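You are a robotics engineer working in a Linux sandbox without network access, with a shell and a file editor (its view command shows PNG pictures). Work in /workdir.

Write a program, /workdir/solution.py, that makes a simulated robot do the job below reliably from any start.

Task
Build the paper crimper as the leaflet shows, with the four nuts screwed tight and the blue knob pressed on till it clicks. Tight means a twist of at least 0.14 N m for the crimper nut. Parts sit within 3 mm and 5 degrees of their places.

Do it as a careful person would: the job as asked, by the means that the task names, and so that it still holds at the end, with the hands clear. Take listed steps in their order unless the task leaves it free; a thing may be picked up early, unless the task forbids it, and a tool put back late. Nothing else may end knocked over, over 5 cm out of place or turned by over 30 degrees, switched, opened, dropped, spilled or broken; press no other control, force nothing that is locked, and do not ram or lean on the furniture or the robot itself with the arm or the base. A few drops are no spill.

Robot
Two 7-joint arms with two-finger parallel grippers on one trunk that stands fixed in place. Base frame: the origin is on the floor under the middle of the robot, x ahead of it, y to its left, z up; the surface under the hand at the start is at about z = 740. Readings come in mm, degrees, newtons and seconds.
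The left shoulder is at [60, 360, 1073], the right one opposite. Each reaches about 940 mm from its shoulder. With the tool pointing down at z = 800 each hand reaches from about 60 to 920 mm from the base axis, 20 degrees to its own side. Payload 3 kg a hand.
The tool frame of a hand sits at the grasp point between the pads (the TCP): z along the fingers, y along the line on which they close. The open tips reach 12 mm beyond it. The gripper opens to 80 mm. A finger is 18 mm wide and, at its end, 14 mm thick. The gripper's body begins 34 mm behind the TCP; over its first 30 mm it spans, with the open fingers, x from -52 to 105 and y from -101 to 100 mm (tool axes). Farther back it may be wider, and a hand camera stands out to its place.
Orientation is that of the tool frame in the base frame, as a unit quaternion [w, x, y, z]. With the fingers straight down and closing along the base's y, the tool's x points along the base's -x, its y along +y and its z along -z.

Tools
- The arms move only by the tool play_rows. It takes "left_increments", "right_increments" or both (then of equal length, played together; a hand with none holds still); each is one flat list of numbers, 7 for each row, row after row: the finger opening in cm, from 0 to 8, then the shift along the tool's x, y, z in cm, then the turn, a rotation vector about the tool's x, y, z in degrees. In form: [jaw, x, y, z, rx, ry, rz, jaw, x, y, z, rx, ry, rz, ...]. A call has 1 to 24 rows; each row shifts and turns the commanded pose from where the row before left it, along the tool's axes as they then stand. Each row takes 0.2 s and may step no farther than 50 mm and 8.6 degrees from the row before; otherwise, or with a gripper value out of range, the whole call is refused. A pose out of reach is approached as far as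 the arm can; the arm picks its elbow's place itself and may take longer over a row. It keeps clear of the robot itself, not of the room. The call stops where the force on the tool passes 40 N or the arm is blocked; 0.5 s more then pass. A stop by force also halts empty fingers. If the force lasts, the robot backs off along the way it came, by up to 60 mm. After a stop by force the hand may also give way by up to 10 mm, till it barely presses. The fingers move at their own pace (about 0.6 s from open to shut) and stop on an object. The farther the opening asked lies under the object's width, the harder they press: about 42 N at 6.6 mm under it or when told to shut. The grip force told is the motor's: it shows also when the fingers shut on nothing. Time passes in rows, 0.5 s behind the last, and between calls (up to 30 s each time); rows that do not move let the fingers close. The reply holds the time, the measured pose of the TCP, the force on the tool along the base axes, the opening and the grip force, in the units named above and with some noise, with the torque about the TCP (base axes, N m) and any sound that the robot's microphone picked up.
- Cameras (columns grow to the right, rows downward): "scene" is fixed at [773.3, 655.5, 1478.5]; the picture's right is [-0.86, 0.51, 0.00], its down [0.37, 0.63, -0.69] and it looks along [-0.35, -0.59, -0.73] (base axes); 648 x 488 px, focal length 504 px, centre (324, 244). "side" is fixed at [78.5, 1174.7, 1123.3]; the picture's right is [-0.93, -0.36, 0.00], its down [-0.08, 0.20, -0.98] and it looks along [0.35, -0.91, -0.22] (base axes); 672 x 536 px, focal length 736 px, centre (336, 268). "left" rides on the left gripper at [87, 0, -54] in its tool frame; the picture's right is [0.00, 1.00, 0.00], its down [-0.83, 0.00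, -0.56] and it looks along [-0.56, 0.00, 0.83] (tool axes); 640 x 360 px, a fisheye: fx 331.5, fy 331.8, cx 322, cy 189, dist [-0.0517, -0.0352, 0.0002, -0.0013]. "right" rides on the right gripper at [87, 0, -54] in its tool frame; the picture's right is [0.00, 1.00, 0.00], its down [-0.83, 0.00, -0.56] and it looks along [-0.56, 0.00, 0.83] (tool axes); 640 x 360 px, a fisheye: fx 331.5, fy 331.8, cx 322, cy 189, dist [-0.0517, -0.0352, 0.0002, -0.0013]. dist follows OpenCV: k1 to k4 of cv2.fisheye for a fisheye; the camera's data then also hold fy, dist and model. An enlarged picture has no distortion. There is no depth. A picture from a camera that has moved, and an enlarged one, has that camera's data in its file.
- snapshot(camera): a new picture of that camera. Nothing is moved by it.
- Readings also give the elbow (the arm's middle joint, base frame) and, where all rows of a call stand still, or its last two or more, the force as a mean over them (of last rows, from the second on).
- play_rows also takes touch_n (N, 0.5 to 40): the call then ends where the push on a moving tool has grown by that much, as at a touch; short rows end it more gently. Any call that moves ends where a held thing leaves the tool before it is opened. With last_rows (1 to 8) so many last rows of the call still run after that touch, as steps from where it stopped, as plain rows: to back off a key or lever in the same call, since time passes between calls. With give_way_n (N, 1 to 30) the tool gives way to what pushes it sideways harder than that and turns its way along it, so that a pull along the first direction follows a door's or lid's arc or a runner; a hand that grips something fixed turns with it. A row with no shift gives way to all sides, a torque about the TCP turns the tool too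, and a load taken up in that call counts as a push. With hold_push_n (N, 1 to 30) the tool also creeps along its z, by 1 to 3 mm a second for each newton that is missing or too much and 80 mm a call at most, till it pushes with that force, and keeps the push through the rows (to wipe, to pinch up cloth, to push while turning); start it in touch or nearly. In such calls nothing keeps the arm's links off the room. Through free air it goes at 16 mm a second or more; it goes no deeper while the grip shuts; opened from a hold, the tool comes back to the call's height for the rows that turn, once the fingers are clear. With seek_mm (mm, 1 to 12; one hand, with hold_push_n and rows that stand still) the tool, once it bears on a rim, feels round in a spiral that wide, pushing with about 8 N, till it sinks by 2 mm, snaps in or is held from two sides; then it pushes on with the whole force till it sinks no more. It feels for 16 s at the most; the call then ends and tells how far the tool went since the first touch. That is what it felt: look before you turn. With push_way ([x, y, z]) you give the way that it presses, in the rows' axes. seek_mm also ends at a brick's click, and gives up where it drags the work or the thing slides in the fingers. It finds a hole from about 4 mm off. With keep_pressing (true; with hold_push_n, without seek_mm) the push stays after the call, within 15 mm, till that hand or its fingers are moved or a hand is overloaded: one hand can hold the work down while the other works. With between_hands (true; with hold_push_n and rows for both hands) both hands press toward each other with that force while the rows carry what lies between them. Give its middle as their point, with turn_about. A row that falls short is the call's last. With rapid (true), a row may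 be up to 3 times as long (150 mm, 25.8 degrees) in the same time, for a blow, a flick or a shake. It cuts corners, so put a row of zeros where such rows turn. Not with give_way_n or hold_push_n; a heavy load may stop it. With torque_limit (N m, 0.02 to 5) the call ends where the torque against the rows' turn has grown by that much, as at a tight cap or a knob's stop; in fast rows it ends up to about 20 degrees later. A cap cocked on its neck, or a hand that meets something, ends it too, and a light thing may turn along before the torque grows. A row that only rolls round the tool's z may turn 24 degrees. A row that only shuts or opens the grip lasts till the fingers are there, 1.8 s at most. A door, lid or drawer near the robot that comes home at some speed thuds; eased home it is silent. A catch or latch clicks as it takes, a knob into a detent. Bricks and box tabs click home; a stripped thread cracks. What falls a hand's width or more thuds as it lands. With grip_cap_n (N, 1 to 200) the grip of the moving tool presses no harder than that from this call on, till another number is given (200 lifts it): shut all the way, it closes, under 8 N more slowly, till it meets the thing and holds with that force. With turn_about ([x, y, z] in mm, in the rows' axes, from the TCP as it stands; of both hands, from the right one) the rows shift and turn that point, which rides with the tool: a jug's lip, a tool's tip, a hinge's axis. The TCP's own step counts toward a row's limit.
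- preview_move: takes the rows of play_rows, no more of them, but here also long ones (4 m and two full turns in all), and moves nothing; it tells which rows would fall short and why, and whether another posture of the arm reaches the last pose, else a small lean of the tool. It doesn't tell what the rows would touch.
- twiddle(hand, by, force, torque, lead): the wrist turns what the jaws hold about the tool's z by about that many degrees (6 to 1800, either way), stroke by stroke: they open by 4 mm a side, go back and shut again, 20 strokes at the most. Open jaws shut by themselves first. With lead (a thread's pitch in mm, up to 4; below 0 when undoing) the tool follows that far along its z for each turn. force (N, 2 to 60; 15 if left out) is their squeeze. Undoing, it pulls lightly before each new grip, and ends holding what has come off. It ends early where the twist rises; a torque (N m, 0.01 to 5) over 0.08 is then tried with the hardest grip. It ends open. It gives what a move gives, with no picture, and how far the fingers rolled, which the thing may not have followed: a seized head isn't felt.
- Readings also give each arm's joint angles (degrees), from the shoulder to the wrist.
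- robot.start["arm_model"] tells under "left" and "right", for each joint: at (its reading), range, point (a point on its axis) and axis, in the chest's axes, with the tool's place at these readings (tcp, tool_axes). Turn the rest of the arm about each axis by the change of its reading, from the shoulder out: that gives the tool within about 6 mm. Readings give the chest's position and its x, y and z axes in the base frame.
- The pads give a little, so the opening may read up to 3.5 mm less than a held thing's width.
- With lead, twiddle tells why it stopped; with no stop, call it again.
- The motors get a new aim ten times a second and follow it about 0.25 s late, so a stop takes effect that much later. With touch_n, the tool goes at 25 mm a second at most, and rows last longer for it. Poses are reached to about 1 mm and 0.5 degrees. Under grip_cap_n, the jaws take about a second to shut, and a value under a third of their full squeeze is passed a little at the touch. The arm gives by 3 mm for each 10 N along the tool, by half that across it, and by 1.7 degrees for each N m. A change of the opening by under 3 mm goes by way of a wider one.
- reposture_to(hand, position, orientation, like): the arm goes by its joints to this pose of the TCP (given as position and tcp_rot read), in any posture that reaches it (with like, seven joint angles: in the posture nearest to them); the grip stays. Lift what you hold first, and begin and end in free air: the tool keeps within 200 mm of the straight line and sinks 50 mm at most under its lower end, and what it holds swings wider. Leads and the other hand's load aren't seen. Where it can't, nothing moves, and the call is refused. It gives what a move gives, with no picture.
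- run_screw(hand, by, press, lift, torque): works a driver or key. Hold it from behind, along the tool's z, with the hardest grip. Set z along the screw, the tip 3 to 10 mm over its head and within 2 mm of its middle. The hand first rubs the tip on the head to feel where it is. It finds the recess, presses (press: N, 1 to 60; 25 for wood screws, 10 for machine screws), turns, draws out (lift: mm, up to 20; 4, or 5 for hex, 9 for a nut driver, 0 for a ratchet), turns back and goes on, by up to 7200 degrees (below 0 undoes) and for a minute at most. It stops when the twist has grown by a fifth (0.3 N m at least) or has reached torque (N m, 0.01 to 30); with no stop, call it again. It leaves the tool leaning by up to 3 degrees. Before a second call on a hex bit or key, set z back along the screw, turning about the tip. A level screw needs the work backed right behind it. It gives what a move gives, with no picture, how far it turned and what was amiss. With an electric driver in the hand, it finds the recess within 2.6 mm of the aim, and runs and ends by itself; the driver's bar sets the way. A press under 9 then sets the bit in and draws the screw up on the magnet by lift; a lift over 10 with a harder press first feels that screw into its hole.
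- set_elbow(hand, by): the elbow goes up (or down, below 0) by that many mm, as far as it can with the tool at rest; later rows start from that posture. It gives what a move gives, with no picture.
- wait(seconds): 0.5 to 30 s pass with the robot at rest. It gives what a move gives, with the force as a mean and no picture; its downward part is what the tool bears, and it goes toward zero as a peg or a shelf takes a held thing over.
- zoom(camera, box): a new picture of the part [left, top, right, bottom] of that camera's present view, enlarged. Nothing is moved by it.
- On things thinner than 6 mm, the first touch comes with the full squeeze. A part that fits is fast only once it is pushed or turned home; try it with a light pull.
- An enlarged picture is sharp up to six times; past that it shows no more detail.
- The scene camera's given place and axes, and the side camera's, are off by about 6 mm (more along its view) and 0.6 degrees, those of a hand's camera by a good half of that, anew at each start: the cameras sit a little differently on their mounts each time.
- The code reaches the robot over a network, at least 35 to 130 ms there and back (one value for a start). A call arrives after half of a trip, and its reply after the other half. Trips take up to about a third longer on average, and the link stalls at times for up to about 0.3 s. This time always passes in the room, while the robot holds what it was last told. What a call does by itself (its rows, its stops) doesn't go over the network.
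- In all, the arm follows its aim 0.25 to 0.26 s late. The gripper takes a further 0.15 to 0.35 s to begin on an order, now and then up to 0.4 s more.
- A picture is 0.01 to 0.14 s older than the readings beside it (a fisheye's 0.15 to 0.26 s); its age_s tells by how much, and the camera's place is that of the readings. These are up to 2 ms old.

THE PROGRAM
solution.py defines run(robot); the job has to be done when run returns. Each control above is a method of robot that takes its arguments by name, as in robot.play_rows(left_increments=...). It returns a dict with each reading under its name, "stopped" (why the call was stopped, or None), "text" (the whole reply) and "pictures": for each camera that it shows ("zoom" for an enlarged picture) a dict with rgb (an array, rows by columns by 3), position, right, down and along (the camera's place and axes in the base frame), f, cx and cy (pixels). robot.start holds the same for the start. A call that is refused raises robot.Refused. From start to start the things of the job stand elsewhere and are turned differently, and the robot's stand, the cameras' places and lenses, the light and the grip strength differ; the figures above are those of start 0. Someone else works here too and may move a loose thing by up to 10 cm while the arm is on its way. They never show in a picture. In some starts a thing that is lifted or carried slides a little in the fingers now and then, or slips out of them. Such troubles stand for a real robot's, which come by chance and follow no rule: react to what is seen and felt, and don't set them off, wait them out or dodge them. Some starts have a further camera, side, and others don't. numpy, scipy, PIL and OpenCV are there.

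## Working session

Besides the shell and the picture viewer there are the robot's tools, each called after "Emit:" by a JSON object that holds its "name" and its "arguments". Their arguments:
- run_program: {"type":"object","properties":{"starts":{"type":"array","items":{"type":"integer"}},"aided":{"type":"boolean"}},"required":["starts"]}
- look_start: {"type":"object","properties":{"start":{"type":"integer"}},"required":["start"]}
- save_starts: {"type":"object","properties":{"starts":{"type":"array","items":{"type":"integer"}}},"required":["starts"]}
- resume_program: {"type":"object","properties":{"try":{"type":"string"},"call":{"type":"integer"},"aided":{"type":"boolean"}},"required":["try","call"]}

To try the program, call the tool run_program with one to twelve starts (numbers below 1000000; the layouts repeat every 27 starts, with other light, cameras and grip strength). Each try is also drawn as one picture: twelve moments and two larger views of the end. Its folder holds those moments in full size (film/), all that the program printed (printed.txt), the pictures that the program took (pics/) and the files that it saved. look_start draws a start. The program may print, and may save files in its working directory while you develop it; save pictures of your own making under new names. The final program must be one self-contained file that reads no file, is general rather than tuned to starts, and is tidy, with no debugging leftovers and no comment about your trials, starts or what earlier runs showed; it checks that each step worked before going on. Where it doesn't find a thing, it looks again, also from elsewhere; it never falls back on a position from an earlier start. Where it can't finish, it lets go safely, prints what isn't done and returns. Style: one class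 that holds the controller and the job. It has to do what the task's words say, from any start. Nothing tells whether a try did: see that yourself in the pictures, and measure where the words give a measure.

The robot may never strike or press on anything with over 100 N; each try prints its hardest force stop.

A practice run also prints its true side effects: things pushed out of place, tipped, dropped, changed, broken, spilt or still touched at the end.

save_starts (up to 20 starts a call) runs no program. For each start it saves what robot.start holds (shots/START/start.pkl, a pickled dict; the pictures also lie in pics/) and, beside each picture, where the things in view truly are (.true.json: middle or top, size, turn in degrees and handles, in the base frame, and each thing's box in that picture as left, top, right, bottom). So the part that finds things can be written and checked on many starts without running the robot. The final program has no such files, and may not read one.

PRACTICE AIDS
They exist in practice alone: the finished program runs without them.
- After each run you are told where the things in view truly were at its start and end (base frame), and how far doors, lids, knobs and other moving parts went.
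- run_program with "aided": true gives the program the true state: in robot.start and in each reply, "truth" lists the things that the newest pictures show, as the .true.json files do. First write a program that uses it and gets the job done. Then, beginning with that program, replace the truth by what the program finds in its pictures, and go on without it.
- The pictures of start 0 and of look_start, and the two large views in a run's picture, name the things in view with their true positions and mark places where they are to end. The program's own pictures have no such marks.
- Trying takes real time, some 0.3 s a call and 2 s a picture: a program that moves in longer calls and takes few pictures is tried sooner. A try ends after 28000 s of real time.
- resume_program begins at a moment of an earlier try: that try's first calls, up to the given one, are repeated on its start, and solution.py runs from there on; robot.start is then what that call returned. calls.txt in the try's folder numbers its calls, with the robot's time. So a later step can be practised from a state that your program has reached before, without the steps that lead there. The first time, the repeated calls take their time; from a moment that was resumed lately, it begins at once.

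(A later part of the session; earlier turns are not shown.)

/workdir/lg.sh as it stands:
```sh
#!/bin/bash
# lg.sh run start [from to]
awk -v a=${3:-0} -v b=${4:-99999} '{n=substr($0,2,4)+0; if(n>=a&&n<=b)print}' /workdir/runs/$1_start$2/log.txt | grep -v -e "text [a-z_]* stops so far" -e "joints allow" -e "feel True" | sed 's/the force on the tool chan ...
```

```bash
cd /workdir; F="grep -e DROP -e SETB -e inspect -e choose -e DRAG -e ROUGH -e picked -e let_go -e stopped -e surveyed"; echo "== 32"; grep -h "stopped" runs/025_start32/log.txt | grep -v -e "changed by as" -e "left the tool" | cut -c1-220; ./lg.sh 025 32 680 720 | cut -c1-170 | tail -12; echo "== 37"; ./lg.sh 025 37 606 745 | $F | cut -c1-170 | head -14; echo "== 30"; ./lg.sh 025 30 848 990 | $F | cut -c1-170 | head -14;  echo "== 33"; ./lg.sh 025 33 588 800 | $F | grep -v "choose none" | cut -c1-170 | head -28
```

```text
== 32
[ 717  807.7]    stopped: stopped in row 3 (right hand): the force on the tool passed its limit  at [ 701.4 -100.4  820.8] F [-0.4  0.   2.3]
[ 692 767.6] lying score 0.61 off 2.8
[ 692 767.6] inspect nut [433.1 79.7] sc 1.10 -> [429.5 78.5 759.1] head 179.7 lean 89.0 | err [-0.5 -0.5 0.1] tyaw 90.0 ttilt 90
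[ 697 776.1] choose right w 22 cost 0.40 pick [433.2 78.5 766.5 179.7 0.1 14. -0. ] place [ 515.6 -18.1 847.7 -179.9 0.1 -75. 0. ] seat 0.1s
[ 705 788.2] measure right nut sc 0.77 d [ 0.5 0.1 -0.3] r [ 0. 0.5 -0.1] -> [430. 78.6 758.8] head 179.6 lean 89.5 | err [-0. -0.4 -0.2] tyaw 90.0 ttilt 90
[ 711 797.2] picked gap 19.7
[ 711 797.2] RECOVERED nut
[ 717 807.7] stopped: stopped in row 3 (right hand): the force on the tool passed its limit at [ 701.4 -100.4 820.8] F [-0.4 0. 2.3]
[ 717 807.7] SETBACK the right hand did not get where it was sent 
[ 719 808.9] choose right w 22 cost 0.40 pick [433.2 78.5 766.5 179.7 0.1 14. -0. ] place [ 426.8 79.7 764.1 -180. 0. -60. 0. ] SPOT 0.0s
== 37
[ 606 621.1] DROPPED nut post [ 28.6 -59. 124. ]
[ 618 633.4] inspect knob [ 619. -215.] sc 0.89 -> [ 615.7 -222.5 767.8] head -79.4 lean 120.9 | err [-0.3 -0.5 -0.2] tyaw -95.0 ttilt 120
[ 618 633.4] choose none 0.0s
[ 626 647.0] DRAG True
[ 637 652.6] inspect knob [ 591.4 -208.5] sc 1.10 -> None
[ 659 672.8] surveyed base [448. -30.2 748.9] head 0.0 lean 0.0 | err [ 0. -0.2 -0.1] tyaw -90.0 ttilt 0 board [447.8 -30.2 748.9] leaflet [613.1 -59.2 739.9]
[ 707 719.5] inspect knob [ 623. -215.] sc 0.76 -> [ 615.6 -214.4 767.2] head -83.2 lean 121.5 | err [ 0.6 -0.4 -0.8] tyaw -83.0 ttilt 121
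[ 707 719.5] choose none 0.0s
[ 715 733.3] DRAG True
[ 726 740.5] inspect knob [ 591.4 -200.4] sc 1.10 -> None
[ 736 746.4] inspect knob [ 627. -215.] sc 0.87 -> [ 615.8 -208.1 767.4] head -73.7 lean 120.9 | err [ 0.8 -0.1 -0.6] tyaw -74.0 ttilt 120
[ 736 746.4] choose none 0.0s
[ 744 760.9] DRAG True
== 30
[ 848 937.3] DROPPED nut leaf [130.9 23.2 65.2]
[ 873 962.5] surveyed base [448.1 -29.8 748.9] head 0.0 lean 0.0 | err [ 0.1 0.2 -0.1] tyaw -90.0 ttilt 0 board [447.8 -30. 748.9] leaflet [612.4 -34.5 739.9]
[ 888 979.2] inspect knob [623. -31.] sc 1.00 -> [615. -32.9 767.9] head -82.4 lean 121.5 | err [ 0. 0.1 -1.1] tyaw -83.0 ttilt 121
[ 888 979.2] choose none 0.0s
[ 900 1002.6] DRAG True
[ 915 1016.4] inspect knob [590.8 -46.9] sc 1.10 -> None
[ 931 1034.2] inspect knob [590.8 -46.9] sc 1.10 -> None
[ 945 1049.6] inspect knob [623. -31.] sc 1.00 -> [615.4 -40.9 767.4] head -79.8 lean 120.6 | err [ 0.4 0.1 -0.6] tyaw -95.0 ttilt 120
[ 945 1049.6] choose none 0.0s
[ 953 1062.8] DRAG True
[ 963 1069.2] inspect knob [623. -31.] sc 1.00 -> [615.5 -40.2 767.6] head -79.3 lean 120.4 | err [ 0.5 -0.2 -0.4] tyaw -95.0 ttilt 120
[ 963 1069.2] choose none 0.0s
[ 970 1081.2] DRAG True
[ 980 1086.3] inspect knob [623. -31.] sc 1.00 -> [615.6 -30. 767.3] head -80.0 lean 120.6 | err [ 0.6 0. -1.7] tyaw -80.0 ttilt 120
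== 33
[ 588 610.5] DROPPED nut base [-18. 72.8 135.3]
[ 615 638.2] surveyed base [ 598.3 -179.6 748.9] head -0.1 lean 0.0 | err [ 0.3 0.4 -0.1] tyaw -90.0 ttilt 0 board [ 598.3 -179.7 748.9] leaflet [ 763.8 -214.3 739.9]
[ 628 652.4] inspect knob [ 775. -391.] sc 0.82 -> [ 764.9 -390.7 768. ] head -80.7 lean 121.3 | err [ 0.9 0.3 -1. ] tyaw 84.0 ttilt 120
[ 637 667.4] DRAG True
[ 648 676.0] inspect knob [ 740.7 -404.7] sc 1.10 -> None
[ 658 682.4] inspect knob [ 740.7 -404.7] sc 1.10 -> None
[ 667 688.0] inspect knob [ 771. -395.] sc 0.86 -> [ 764.8 -398.7 768.1] head -76.3 lean 120.8 | err [ 0.8 0.3 -0.9] tyaw 71.0 ttilt 120
[ 676 703.8] DRAG True
[ 686 709.4] inspect knob [ 771. -395.] sc 0.86 -> [ 764.9 -402.2 768.7] head -81.4 lean 121.2 | err [-0.1 -0.2 -0.3] tyaw 65.0 ttilt 120
[ 693 722.4] DRAG True
[ 703 728.1] inspect knob [ 771. -403.] sc 0.88 -> [ 765.3 -402.5 767.8] head -81.9 lean 121.1 | err [ 0.3 0.5 -1.2] tyaw 64.0 ttilt 120
[ 710 741.4] stopped: stopped in row 9 (right hand): the force on the tool changed by as muc at [ 757.2 -405.9 799. ] F [ 0.2 -0.8 0.4]
[ 712 745.0] DRAG True
[ 712 745.0] SETBACK no knob can be taken up 
[ 725 756.6] inspect knob [ 771. -403.] sc 0.88 -> [ 764.9 -406.9 767.9] head -88.6 lean 120.9 | err [ 0.9 0.1 -1.1] tyaw 53.0 ttilt 120
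[ 735 774.5] DRAG True
[ 747 783.9] inspect knob [ 771. -407.] sc 0.94 -> [ 764.8 -407.7 768.3] head -89.5 lean 120.8 | err [-0.2 0.3 -0.7] tyaw 51.0 ttilt 120
[ 755 797.9] DRAG True
[ 765 803.6] inspect knob [ 771. -407.] sc 0.96 -> [ 765.9 -413.8 767.5] head -82.6 lean 121.1 | err [ 0.9 0.2 -0.5] tyaw 28.0 ttilt 120
[ 767 803.6] choose right w 50 cost 2.42 pick [ 765.9 -413.8 775.5 30. 15. -26. 0. ] place [482.8 63.7 781.3 51. -2.6 -23.6 0. ] SPOT 0.1s
[ 767 803.6] ROUGH
[ 779 822.4] SETBACK the knob is not held as it should be 
[ 791 830.7] inspect knob [ 771. -407.] sc 0.96 -> [ 797.1 -403.3 755.4] head -1.6 lean 179.3 | err [ 0.1 -0.3 0.4] tyaw 28.0 ttilt 180
[ 791 830.7] DRAG False
```

```bash
cd /workdir; ls; cat mk.sh; wc -l src/*.py; cat src/70_handling.py
```

```text
armsim.py
base_stats.pkl
cal0.py
calls.py
cover.py
data.py
dev.py
dev_collect.py
diag.py
ev4.txt
exp1.py
exp2.py
fake.py
fk.sh
fuzz.py
fuzz2.py
grid.py
kin0.py
lg.sh
lib0.py
lib1.py
log.txt
mk.sh
mont.py
pics
plans.py
rp.py
runs
shots
show_truth.py
solution.py
src
src_015
src_016
src_018
src_019
src_020
src_021
src_022
src_025
start0
stress.py
stress2.py
sub.py
t1.py
t2.py
t3.py
t4.py
t5.py
t6.py
t_base.py
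t_bias.py
t_big.py
t_bs.py
t_c.py
t_cal.py
t_cal2.py
t_cal3.py
t_col.py
t_dbg.py
t_drag.py
t_ev.py
t_ev2.py
t_ev3.py
t_ev4.py
t_find.py
t_fit.py
t_gear.py
t_held.py
t_ik.py
t_kin.py
t_km.py
t_knob.py
t_leaf.py
t_leaf2.py
t_list.py
t_map.py
t_nm.py
t_note.py
t_nut.py
t_nut2.py
t_nut3.py
t_one.py
t_par.py
t_par2.py
t_peg.py
t_res.py
t_rim.py
t_roll.py
t_seen.py
t_sheet.py
t_spot.py
t_stand.py
t_surv.py
t_tw.py
t_wall.py
tab.py
truths.py
v
vis0.py
#!/bin/bash
# mk.sh            -> clean solution.py ; mk.sh dev "OPTS" -> with harness
cd /workdir
cat src/[1-8]*.py > solution.py
if [ "$1" = dev ]; then echo -e "\nKEEP=True; PROBE=False; SKIP_TIGHTEN=0; MAX_SETBACKS=8; MAX_T=1e9; $2" >> solution.py; cat dev.py >> solution.py; fi
python -c "import ast;ast.parse(open('solution.py').read())"; wc -l solution.py
   82 src/10_head.py
  232 src/20_geom.py
   45 src/30_view.py
  201 src/35_fit.py
  134 src/40_map.py
   58 src/45_grasp.py
  186 src/50_motion.py
  225 src/60_looking.py
  303 src/70_handling.py
   89 src/80_job.py
 1555 total

    # ------------------------------------------------------------ planning

    def tries_of(self, hand, tool):
        """How often a hand has tried in vain to fetch a part with about this grasp."""
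        return sum(one.hand == hand and apart(one.tool, tool) < 15 and norm(rotation_vector(inv(one.tool) @ tool)) < 25
                   for one in self.tries)

    def holds(self, kind, frame, rough=False):
        """The ways to pick a part up that clear all fixed things and all that a finger has met, each with a cost."""
        fixed, loose, found = self.fixed_things(), self.loose_things(but=moved(frame, part_boxes(kind))), []
        top = 2 * frame[2, 3] - lowest_point(kind, frame)
        for grasp, width, cost in rough_grasps(kind, frame) if rough else grasps(kind):
            lean = lean_of(-(frame @ grasp)[:3, 2])
            if lean > 55 or abs((frame @ grasp)[2, 1]) > 0.35:
                continue
            shape = hand_boxes(width + FINGER_ROOM)
            for lift in (0, 2.5, 5, 8):
                tool = shift(z=lift) @ frame @ grasp
                if (tool[2, 3] < top + 8 and clearance(column(tool, shape), fixed) > 1.5
                        and clearance(moved(tool, shape), self.snags) > -6):
                    cost += (lean / 45) ** 2 + lift / 15 + max(0, 3 - clearance(moved(tool, shape), loose)) / 15
                    found += [SimpleNamespace(kind=kind, hand=hand, tool=tool, part=inv(tool) @ frame, width=width,
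                                              cost=cost + strain(hand, tool) + self.tries_of(hand, tool) / 3,
                                              rough=rough, reached=None, seat=None) for hand in HANDS]
                    break
        return found

    def release_height(self, hold, seat, frame, neighbours):
        """How near to its seat the hand can bring a part before the hand touches anything."""
        shape, things = hand_boxes(hold.width + FINGER_ROOM), self.fixed_things() + neighbours
        for height in np.arange(np.ceil(seat.engaged), -1, -1):
            if clearance(moved(self.base @ shift(*-seat.way * height) @ frame @ inv(hold.part), shape), things) < 2:
                return height + 1
        return 0

    def has_room(self, hold, goal, frame):
        """Whether a hand can bring a part into a goal and let go of it there."""
        if goal.seat:
            return self.release_height(hold, goal.seat, inv(self.base) @ frame, goal.neighbours) <= goal.seat.slide
        hand = list(column(shift(z=3) @ frame @ inv(hold.part), hand_boxes(hold.width + FINGER_ROOM)))
        part = list(moved(frame, part_boxes(hold.kind)))
        return (clearance(hand, self.fixed_things()) > 2 and clearance(part, self.crimper()) > 15
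                and clearance(hand + part, goal.neighbours) > 0)

    def options(self, holds, goals):
        """Yields holds, goals and poses of the part in them that leave the hand room, the easiest first."""
        if not holds or not goals:
            return
        targets = [(goal, goal.frame @ likeness) for goal in goals for likeness in likenesses(holds[0].kind)]
        frames, prices = np.array([frame for _, frame in targets]), np.array([goal.cost for goal, _ in targets])
        costs = []
        for hold in holds:
            tools = frames @ inv(hold.part)
            leans, strains = lean_of(-tools[:, :3, 2]), strain(hold.hand, tools)
            usable = (leans < 80) & (strains < 1) & (tools[:, 2, 0] > -0.6) & (abs(tools[:, 2, 1]) < 0.35)
            if goals[0].seat and hold.kind == KNOB:
                usable &= (tools[:, 2, 0] > 0.3) & (hold.hand == "right")
            elif goals[0].seat:
                usable &= tools[:, 2, 0] > -0.3
            costs.append(np.where(usable, hold.cost + prices + 1.2 * (leans / 45) ** 2 + strains, np.inf))
        costs = np.array(costs)
        for i, j in zip(*np.unravel_index(np.argsort(costs, axis=None)[:3000], costs.shape)):
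            if costs[i, j] < np.inf and holds[i].reached is not False and self.has_room(holds[i], *targets[j]):
                yield holds[i], *targets[j]

    def choose(self, options):
        """The first of these options that the arm can reach, or None."""
        for hold, goal, frame in islice(options, 100):
            hold.reached = hold.reached or self.reaches(hold.hand, hold.tool)
            tool = frame @ inv(hold.part)
            if hold.reached and self.reaches(hold.hand, tool):
                return hold, goal, frame
        return None

    def free_spots(self, kind, attitude, neighbours):
        """Goals on the emptiest spots of the board for a part that is turned like this from upright."""
        def cost_of(spot):
            room = min(apart(spot, thing) - thing[3, :2].max() / 2 for thing in neighbours + self.crimper())
            efforts = [strain(hand, tool_pose(spot[:3, 3], azimuth(hand, spot[:3, 3]))) for hand in HANDS]
            return max(0, 110 - room) / 40 + max(efforts)

        def lying(spot, frame):
            return shift(z=spot[2, 3] - lowest_point(kind, frame)) @ frame

        spots, goals = [self.board @ shift(x, y) for x in (-115, -65, -15, 35) for y in range(-120, 321, 40)], []
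        for spot, angle in product(sorted(spots, key=cost_of)[:8], range(0, 360, 30)):
            cost, rest = cost_of(spot), lying(spot, spot @ turn(z=angle) @ attitude)
            goals += [SimpleNamespace(frame=lying(spot, rest @ turn(x=tilt)), rest=rest, seat=None,
                                      cost=cost + abs(tilt) / 30, neighbours=neighbours) for tilt in (0, 15, -15)]
        return goals

    def choose_spot(self, holds, neighbours, seats=()):
        """A plan to put a part down on a free spot, if possible so that it can go on into a seat from there."""
        def leads_on(goal):
            key = tuple(np.round(goal.rest[:3, 0 if kind in BEARINGS else 2:]).ravel())
            if key not in verdicts:
                verdicts[key] = any(self.options(self.holds(kind, goal.rest), seats))
            return verdicts[key]

        if not holds:
            return None
        kind, verdicts = holds[0].kind, {}
        rolls = () if holds[0].rough else (90,) if kind in ROLLERS else (0, 90, 180)
        attitudes = [turn(x=roll) for roll in rolls] + [pose((holds[0].tool @ holds[0].part)[:3, :3])]
        for picky, attitude in product((True, False) if seats else (False,), attitudes):
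            options = self.options(holds, self.free_spots(kind, attitude, neighbours))
            plan = self.choose(option for option in options if not picky or leads_on(option[1]))
            if plan:
                return plan
        return None

    def drags(self, kind, frame):
        """The ways to set shut fingertips on a part and pull it into the open: a cost, a hand, a pose and a pull."""
        top = frame[:3, 3] + (frame[2, 3] - lowest_point(kind, frame)) * Z
        things, near, found = self.fixed_things(), self.crimper() + list(moved(self.leaflet, LEAFLET_BODY)), []
        for way, lean, twist in product(range(0, 360, 30), (20, 28, 36, 45, 55), range(0, 360, 30)):
            tool, pull = turn(z=way) @ turn(y=lean) @ turn(z=twist) @ DOWN, turn(z=way)[:3, 0] * DRAG
            tips = corners(moved(tool, finger_boxes(0))).reshape(-1, 3)
            tool = shift(*top + pull / 10 - tips[tips[:, 2] < tips[:, 2].min() + 3].mean(0)) @ tool
            room = clearance(moved(shift(*pull) @ frame, part_boxes(kind)), near)
            if room > 10 and all(clearance(column(shift(*pull * part) @ tool, hand_boxes(0)), things) > 1.5
                                 for part in (0, 0.5, 1)):
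                found += [(strain(hand, tool) + lean / 150 - min(room, 60) / 60, hand, tool, pull) for hand in HANDS]
        return sorted(found, key=lambda option: option[0])

    # ------------------------------------------------------------ handling

    def check_grip(self):
        if not -4.5 < self.gap(self.held.hand) - self.held.width < 2.5:
            raise RuntimeError(f"the {self.held.kind} is not held as it should be")

    def pick(self, hold):
        """Sees that a part is still there, feels the way down round it, grips it and lifts it."""
        hand, kind = hold.hand, hold.kind
        near = shift(*16 * upward(hold.tool))
        hover = shift(z=40) @ near @ hold.tool
        roomy = clearance(column(hover, finger_boxes(80)), self.fixed_things()) > 8
        self.set_fingers(hand, 80 if roomy else hold.width + FINGER_ROOM)
        self.travel(hand, hover)
        frame = hold.tool @ hold.part
        found = self.measure(hand, kind, frame, (1.5, 1.5, 0.7, 1, 1, 2))
        if found.score < 0.3 or apart(found.frame, frame) > 5:
            self.note(self.view_of(hand, self.picture(hand)))
            raise RuntimeError(f"the {kind} is no longer where it was")
        frame[:3, 3] = found.frame[:3, 3]
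        grasp = frame @ inv(hold.part)
        self.opening[hand] = min(80, hold.width + FINGER_ROOM)
        self.move(hand, shift(z=22) @ near @ grasp, rest=1)
        if self.feel(hand, near @ grasp):
            self.feel(hand, grasp)
        if self.tool(hand)[2, 3] > grasp[2, 3] + 4:
            self.snags += list(moved(self.shifted(hand, -5 * Z), finger_boxes(self.gap(hand))))
            self.move(hand, shift(z=40) @ near @ grasp)
            raise RuntimeError(f"a finger met something beside the {kind}")
        hold.part[:3, 3] = (inv(self.tool(hand)) @ frame)[:3, 3] * (1, 0, 1)
        self.set_fingers(hand, 0)
        self.held, self.snags, hold.origin = hold, [], frame
        self.move(hand, self.shifted(hand, 15 * Z), step=8)
        self.move(hand, self.shifted(hand, 45 * Z))
        if hold.rough:
            hold.width = max(self.gap(hand), 12)
        self.check_grip()
        self.sightings = self.sightings_beside(moved(frame, part_boxes(kind)))

    def let_go(self):
        held, self.held = self.held, None
        self.set_fingers(held.hand, max(held.width, self.gap(held.hand)) + FINGER_ROOM)

    def drag(self, kind, frame):
        """Pulls a part that cannot be gripped out into the open; tells whether there was a way to."""
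        for _, hand, tool, pull in self.drags(kind, frame)[:30]:
            if self.reaches(hand, tool):
                self.opening[hand] = 0
                self.travel(hand, shift(z=25) @ tool)
                self.feel(hand, shift(z=-8) @ tool, 3)
                self.move(hand, self.shifted(hand, pull), step=4, hold_push_n=3, push_way=(-tool[2, :3]).tolist())
                self.move(hand, self.shifted(hand, 40 * Z), step=20)
                self.expect(kind, shift(*pull * 0.7) @ frame)
                return True
        return False

    def put_down(self, frame):
        """Lowers the held part toward a pose till it touches, and leaves it there."""
        hand, kind, goal = self.held.hand, self.held.kind, frame @ inv(self.held.part)
        self.travel(hand, shift(z=45) @ goal)
        self.feel(hand, shift(z=-8) @ goal, 3)
        self.let_go()
        self.move(hand, self.shifted(hand, 60 * Z), step=20)
        self.expect(kind, frame)

    def insert(self, seat, frame):
        """Brings the held part into its seat, where it is to have this pose in the crimper's frame."""
        held, hand = self.held, self.held.hand

        def aim(height):
            return self.base @ shift(*-seat.way * height) @ frame @ inv(held.part)

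        def height_now():
            return (frame - inv(self.base) @ self.tool(hand) @ held.part)[:3, 3] @ seat.way

        def lookout():
            return raised(aim(seat.engaged + 12), self.base[2, 3] + POST_TOP + 35)

        self.travel(hand, lookout())
        held.seat = seat
        for attempt in range(3):
            self.measure_base(hand)
            self.measure_held()
            release = self.release_height(held, seat, frame, self.loose_things())
            if release > seat.slide + 3:
                raise RuntimeError(f"the {seat.kind} sits too badly in the fingers")
            way, depth = self.base[:3, :3] @ seat.way, release or -1.5
            if seat.kind == KNOB:
                self.back_up()
            if all(self.feel(hand, aim(seat.engaged + gap)) for gap in (12, 8, 5, 2)):
                self.feel(hand, aim(depth))
            if height_now() > release + 3 and (attempt or height_now() < seat.engaged - 3):
                self.feel(hand, self.shifted(hand, way * (height_now() - depth)), 2 * TOUCH)
            if attempt and height_now() > seat.engaged - 3:
                self.play(hand, [], rest=3, hold_push_n=8, seek_mm=3, push_way=(way @ self.tool(hand)[:3, :3]).tolist())
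            if seat.kind == KNOB and height_now() < seat.engaged - 3:
                self.press_till_click(hand, way)
            seat.filled = self.clicked if seat.kind == KNOB else height_now() < max(release + 4, seat.slide)
            if seat.filled:
                self.let_go()
            self.move(hand, self.shifted(hand, -way * (seat.engaged + 12 - height_now())), step=15)
            if seat.kind == KNOB:
                self.move("left", self.shifted("left", 30 * way))
            self.move(hand, lookout())
            if seat.filled:
                return
            self.steady(hand)
        raise RuntimeError(f"the {seat.kind} does not go into its place")

    def back_up(self):
        """Sets the left fingertips against the far bearings, so that the knob's push does not move the base."""
        def against(distance):
            return self.base @ tool_pose((0, POST_Y + distance, 46), 90, (-60, 0, 0))

        self.opening["left"], self.clicked = 24, False
        self.go("left", against(45))
        self.move("left", against(15), step=2, touch_n=3)

    def press_till_click(self, hand, way):
        for force in (15, 28):
            if not self.clicked:
                self.move(hand, self.shifted(hand, 15 * way), step=1.5, touch_n=force)

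    def over(self, seat, height):
        """The tool pose that points down at a seated part from this far above its top."""
        top = -lowest_point(seat.kind, pose(seat.frame[:3, :3]))
        return tool_pose(apply(self.base, seat.frame[:3, 3] + (top + height) * Z))

    def hand_for(self, tool):
        return min(HANDS, key=lambda hand: strain(hand, tool) + apart(self.tool(hand), tool) / 2000)

    def settle(self, seat):
        """Sees that a part has reached its seat, and nudges it down with the fingertips where it hangs."""
        hand = min(HANDS, key=lambda one: apart(self.tool(one), self.base @ seat.frame))
        self.set_fingers(hand, 80)
        height = self.height_in(hand, seat)
        if height < 3:
            return
        if seat.kind != KNOB:
            hand = self.hand_for(self.over(seat, 0))
            self.opening[hand] = 0
            self.travel(hand, self.over(seat, POST_TOP + 35 - seat.frame[2, 3]))
            self.feel(hand, self.over(seat, 11), 2 * TOUCH)
            self.move(hand, self.over(seat, POST_TOP + 35 - seat.frame[2, 3]), step=15)
        raise RuntimeError(f"the {seat.kind} has not reached its place")

    def twist(self, hand):
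        """Turns a nut on in small steps with the hardest grip; tells the greatest twist that it has borne."""
        opening, readings, borne = self.opening[hand], [], 0
        self.set_fingers(hand, 0)
        while borne < FULL_TWIST and len(readings) < 25:
            self.move(hand, self.tool(hand) @ turn(z=2), rest=1)
            readings.append(self.state[hand + "_wrist_torque"][2])
            borne = max(borne, sum(readings[-4:]) / 4, readings[-1] - 3 * TWIST_NOISE)
        self.set_fingers(hand, opening)
        self.move(hand, self.shifted(hand, 40 * Z), step=20)
        return borne

    def tighten(self, seat):
        """Runs a nut down its thread, sees that it has reached the cap, and twists it tight."""
        seat.frame[2, 3], snug = TIGHT_NUT_Z, False
        hand = self.hand_for(self.over(seat, 0))
        for _ in range(9):
            self.opening[hand] = ROUND_GRIP[NUT][2] + FINGER_ROOM
            self.travel(hand, self.over(seat, 40))
            height = max(0, self.height_in(hand, seat))
            self.go(hand, self.over(seat, 40))
            if not all(self.feel(hand, self.over(seat, height + gap)) for gap in (16, 8, 0)):
                continue
            if snug and height < 2:
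                if self.twist(hand) > LEAST_TWIST:
                    return
                snug = False
            else:
                self.state = self.robot.twiddle(hand=hand, by=1800, force=15, torque=SNUG_TWIST, lead=1.0)
                snug = "rose to the torque" in self.state["text"]
        raise RuntimeError("a nut does not get tight")
```

```bash
cd /workdir; cat src/10_head.py src/45_grasp.py src/80_job.py
```

```text
"""Builds the paper crimper shown on the leaflet.

The hand cameras are calibrated on the four posts. Every part is then found by its colour, measured
by fitting its edges, picked with a grasp that clears everything known, measured again in the
fingers and set in its place under a force guard. A part that lies wrongly or out of reach is first
stood upright on a free spot. Lengths are in mm and angles in degrees; a pose is a 4 x 4 matrix.
"""
from contextlib import suppress
from itertools import islice, product
from types import SimpleNamespace

import cv2
import numpy as np
from numpy.linalg import inv, norm
from scipy.optimize import least_squares
from scipy.spatial.transform import Rotation

HANDS = ("left", "right")
OTHER = {"left": "right", "right": "left"}
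SIDE = {"left": 1, "right": -1}

TABLE_Z = 740.0
BOARD_THICKNESS = 9.0
FINGER_ROOM = 9.0
TOUCH = 4.0
DRAG = 40.0
# Twists on a nut in N m: where it counts as run down, the least that is accepted, and the aim.
SNUG_TWIST, LEAST_TWIST, FULL_TWIST = 0.12, 0.17, 0.24
TWIST_NOISE = 0.033

# The crimper's frame lies on the board under the middle of the base: x away from its front, y to the left.
PLATE_TOP = 14.0
POST_TOP = 98.0
TIGHT_NUT_Z = 88.5
POST_X, POST_Y = 25.0, 62.0
POSTS = [(x, y) for y in (POST_Y, -POST_Y) for x in (POST_X, -POST_X)]
# The board bears forks and pegs (x, y, half length, half width, height), and a wall stands to its right.
FIXTURES = ([(x, y, 14.5, 6.5, 19) for x in (-40, -110) for y in (-174, -297)]
            + [(75, y, 2.5, 2.5, 10) for y in (164, 216, 268, 320)] + [(55, -200, 4.5, 4.5, 11)])
WALL_Y = -610.0

# A bearing's frame has x along its length and z up; round parts have z along their axis.
LOWER, MIDDLE, CAP = "lower bearing", "middle bearing", "bearing cap"
DRIVE, TOP, NUT, KNOB = "drive roller", "top roller", "nut", "knob"
BASE, BOARD, LEAFLET = "base", "board", "leaflet"
BEARINGS, ROLLERS = (LOWER, MIDDLE, CAP), (DRIVE, TOP)
HALF = {LOWER: (35, 8, 12), MIDDLE: (35, 8, 13.5), CAP: (35, 8, 8), NUT: (11, 11, 7.5),
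        KNOB: (20.5, 20.5, 15.5), DRIVE: (13, 13, 52), TOP: (13, 13, 52)}
BEVEL = 0.15
NOTCHED_FACES = {LOWER: (1,), MIDDLE: (1, -1), CAP: (-1,)}
ROUND_OUTLINE = {NUT: [(7, -7.5), (10.5, -2.5), (10.5, 7.5)], KNOB: [(10, -15.5), (20, -0.5), (20, 15.5)],
                 DRIVE: [(13, -52), (13, 52)], TOP: [(13, -52), (13, 52)]}
FOOTPRINT = {LOWER: (35, 9), MIDDLE: (35, 9), CAP: (35, 9), NUT: (10, 10), KNOB: (19, 19),
             DRIVE: (48, 12), TOP: (48, 12)}
# Where round parts are held: the height on the axis, how far the TCP stays behind that, and the width.
ROUND_GRIP = {NUT: (2.5, 5, 21.5), KNOB: (8, 4, 40), DRIVE: (0, 2, 26), TOP: (0, 2, 26)}
SHAFT_ENDS = {DRIVE: (-100.3, 74.3), TOP: (-74.3, 74.3)}

# Log red, green and blue are mixed into brightness, redness and yellowness.
FEATURE_MIX = np.float32([[1 / 3, 1, 0.5], [1 / 3, -1, 0.5], [1 / 3, 0, -1]])
FAINT_EDGE = 0.02
# How much brightness counts beside colour for the edges of a thing.
SHADING = {LOWER: 1.0, MIDDLE: 0.3, CAP: 0.3, NUT: 0.1, KNOB: 0.3, DRIVE: 0.3, TOP: 0.3, BASE: 1.0}
# The least score at which a part counts as seen in its seat.
SEEN = {LOWER: 0.48, MIDDLE: 0.48, CAP: 0.48, NUT: 0.38, KNOB: 0.4, DRIVE: 0.33, TOP: 0.33}
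SEARCH_STAGES = ((1, 5), (0.6, 5), (0.4, 5), (0.25, 2), (0.15, 2))

# The heights at which a hand may cross the table, each with a bow toward the robot.
CROSSINGS = ((0, 0), (840, 0), (870, 0), (900, 0), (940, 0), (900, 10), (940, 20), (1000, 10), (1050, 0))
AWKWARD = 1.3

SURVEY_STOPS = (("right", 680, -280), ("right", 360, -280), ("left", 680, 380), ("left", 360, 380),
                ("left", 360, 60), ("left", 680, 60))
SURVEY_SHIFTS = ((0, 0), (-50, 90), (40, -90))
# How far ahead of the tool's axis a part is looked at, and how far the wrist is swung out for that.
VIEW_ANGLES = ((26, 0), (38, 0), (38, 20), (38, 36), (38, 50))
# Distance, twist, swing and sideways shift of the poses from which a camera is calibrated.
CALIBRATION_STOPS = ((240, 0, (0, 0, 0), 80), (240, 0, (0, 0, 0), -80), (190, 70, (0, 0, 0), 0),
                     (190, 0, (25, 0, 0), 0), (190, 0, (-25, 0, 0), 0), (190, -70, (0, 0, 0), 0),
                     (170, 0, (0, -12, 0), 0))




# ---------------------------------------------------------------- grasps and seats

def grasps(kind):
    """The tool poses that hold a part, in its frame; each with the width between the pads and a cost."""
    half, found = np.array(HALF[kind]), []
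    if kind in BEARINGS:
        closings = [(turn(), 0.0), (turn(z=90), 0.4), (turn(x=90), 0.4)]
    else:
        closings = [(turn(z=angle), 0.0) for angle in range(15, 195, 30 if kind == KNOB else 15)]
        closings += [(turn(x=90), 0.6)] * (kind not in ROLLERS)
    for (closing, cost), angle, flip in product(closings, range(0, 360, 5 if kind == KNOB else 15), (0, 180)):
        tool = closing @ turn(y=angle) @ DOWN @ turn(z=flip)
        if kind in BEARINGS:
            height, back = 0, 1 + np.min(half / (abs(tool[:3, 2]) + 1e-9))
            width = 2 * abs(tool[:3, 1]) @ half
        else:
            height, back, width = ROUND_GRIP[kind] if abs(tool[2, 1]) < 0.5 else (0, 3, 2 * half[2])
        found += [(shift(z=height + aside) @ tool @ shift(z=-back), width, cost + abs(aside) / 20)
                  for aside in ((0, 35, -35) if kind in ROLLERS else (0,))]
    return found


def rough_grasps(kind, frame):
    """Grasps with level pads from any side, in which a part that lies in this pose shifts as the fingers shut."""
    found = []
    for twist, lean in product(range(0, 360, 15), range(-45, 46, 15)):
        grasp = inv(frame) @ shift(*frame[:3, 3]) @ turn(z=twist) @ turn(y=lean) @ DOWN
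        width = -2 * min(lowest_point(kind, turn(x=side) @ inv(grasp)) for side in (90, -90))
        found += [(grasp, width, width / 40)] * int(width + FINGER_ROOM <= 80)
    return found


def likenesses(kind):
    """The turns after which a part looks the same."""
    if kind not in BEARINGS:
        return [turn(z=angle) for angle in range(0, 360, 30)]
    return [turn(), turn(z=180)] + [turn(x=180), turn(y=180)] * (kind == MIDDLE)


def make_seats():
    """The places of the parts in the crimper's frame, step by step as on the leaflet.

    Each has the way in, how far the part is engaged along that way, and how far it may slide by itself.
    """
    def seat(kind, frame, way=-Z):
        engaged = 15 if kind == KNOB else POST_TOP - lowest_point(kind, frame)
        return SimpleNamespace(kind=kind, frame=frame, way=way, engaged=engaged,
                               slide=engaged / 2 * (kind in BEARINGS), filled=False, done=False)

    def pair(kind, height):
        return [seat(kind, shift(0, y, height)) for y in (POST_Y, -POST_Y)]

    return [pair(LOWER, 26), [seat(DRIVE, shift(z=38) @ turn(x=-90))],
            pair(MIDDLE, 51.5), [seat(TOP, shift(z=65) @ turn(x=-90))],
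            pair(CAP, 73), [seat(NUT, shift(x, y, 95)) for x, y in POSTS],
            [seat(KNOB, shift(0, -100.5, 38) @ turn(x=90) @ turn(z=15), Y)]]

    # ------------------------------------------------------------ the job

    def get_ready(self):
        self.survey()
        for hand in HANDS:
            self.calibrate(hand)

    def add_part(self, seats):
        """Fetches a part and sets it into one of these seats, which is returned."""
        kind = seats[0].kind
        for _ in range(4):
            frame = self.find(kind)
            holds, neighbours = self.holds(kind, frame), self.loose_things(but=moved(frame, part_boxes(kind)))
            goals = [SimpleNamespace(frame=self.base @ seat.frame, seat=seat, cost=0, neighbours=neighbours)
                     for seat in seats if not seat.filled]
            plan = (self.choose(self.options(holds, goals)) or self.choose_spot(holds, neighbours, goals)
                    or self.choose_spot(self.holds(kind, frame, rough=True), neighbours))
            if plan is None:
                self.snags = []
                if not self.drag(kind, frame):
                    self.dead_ends.append((kind, frame))
                continue
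            hold, goal, frame = plan
            self.tries.append(hold)
            self.pick(hold)
            if goal.seat:
                self.insert(goal.seat, inv(self.base) @ frame)
                return goal.seat
            self.put_down(frame)
        raise RuntimeError(f"no {kind} can be taken up")

    def fill(self, seats):
        """Gets one more part of a step into its seat and checks it there."""
        seat = next((one for one in seats if one.filled and not one.done), None) or self.add_part(seats)
        if seat.kind == NUT:
            self.tighten(seat)
        else:
            self.settle(seat)
        seat.done, self.tries = True, []

    def free_hands(self):
        """Puts down whatever is still held after a setback: on a free spot, or else where it lay."""
        held = self.held
        if held is None:
            return
        self.set_fingers(held.hand, 0)
        if self.gap(held.hand) > 3:
            held.reached = True
            plan = self.choose_spot([held], self.loose_things())
            self.put_down(plan[2] if plan else held.origin)
        elif held.seat:
            # The part slipped out above its seat and may have dropped into it; a look will tell.
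            held.seat.filled = True
        self.held = None

    def persist(self, step, *arguments):
        """Does a step, and after a setback does it again with free hands."""
        for attempts_left in range(6, -1, -1):
            try:
                self.free_hands()
                if self.survey_due or attempts_left in (3, 1):
                    self.survey()
                return step(*arguments)
            except (RuntimeError, ValueError, self.robot.Refused) as setback:
                if not attempts_left:
                    raise RuntimeError(setback) from setback

    def withdraw(self):
        for hand in HANDS:
            self.park(hand)

    def build(self):
        try:
            self.persist(self.get_ready)
            for seats in self.steps:
                for _ in seats:
                    self.persist(self.fill, seats)
            print("The paper crimper is built.")
        except RuntimeError as setback:
            print(f"Stopped: {setback}. Not done:", ", ".join(seat.kind for seat in self.seats if not seat.done))
        try:
            self.persist(self.withdraw)
        except RuntimeError as setback:
            print(f"The hands are not clear: {setback}.")


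def run(robot):
    CrimperBuilder(robot).build()
```

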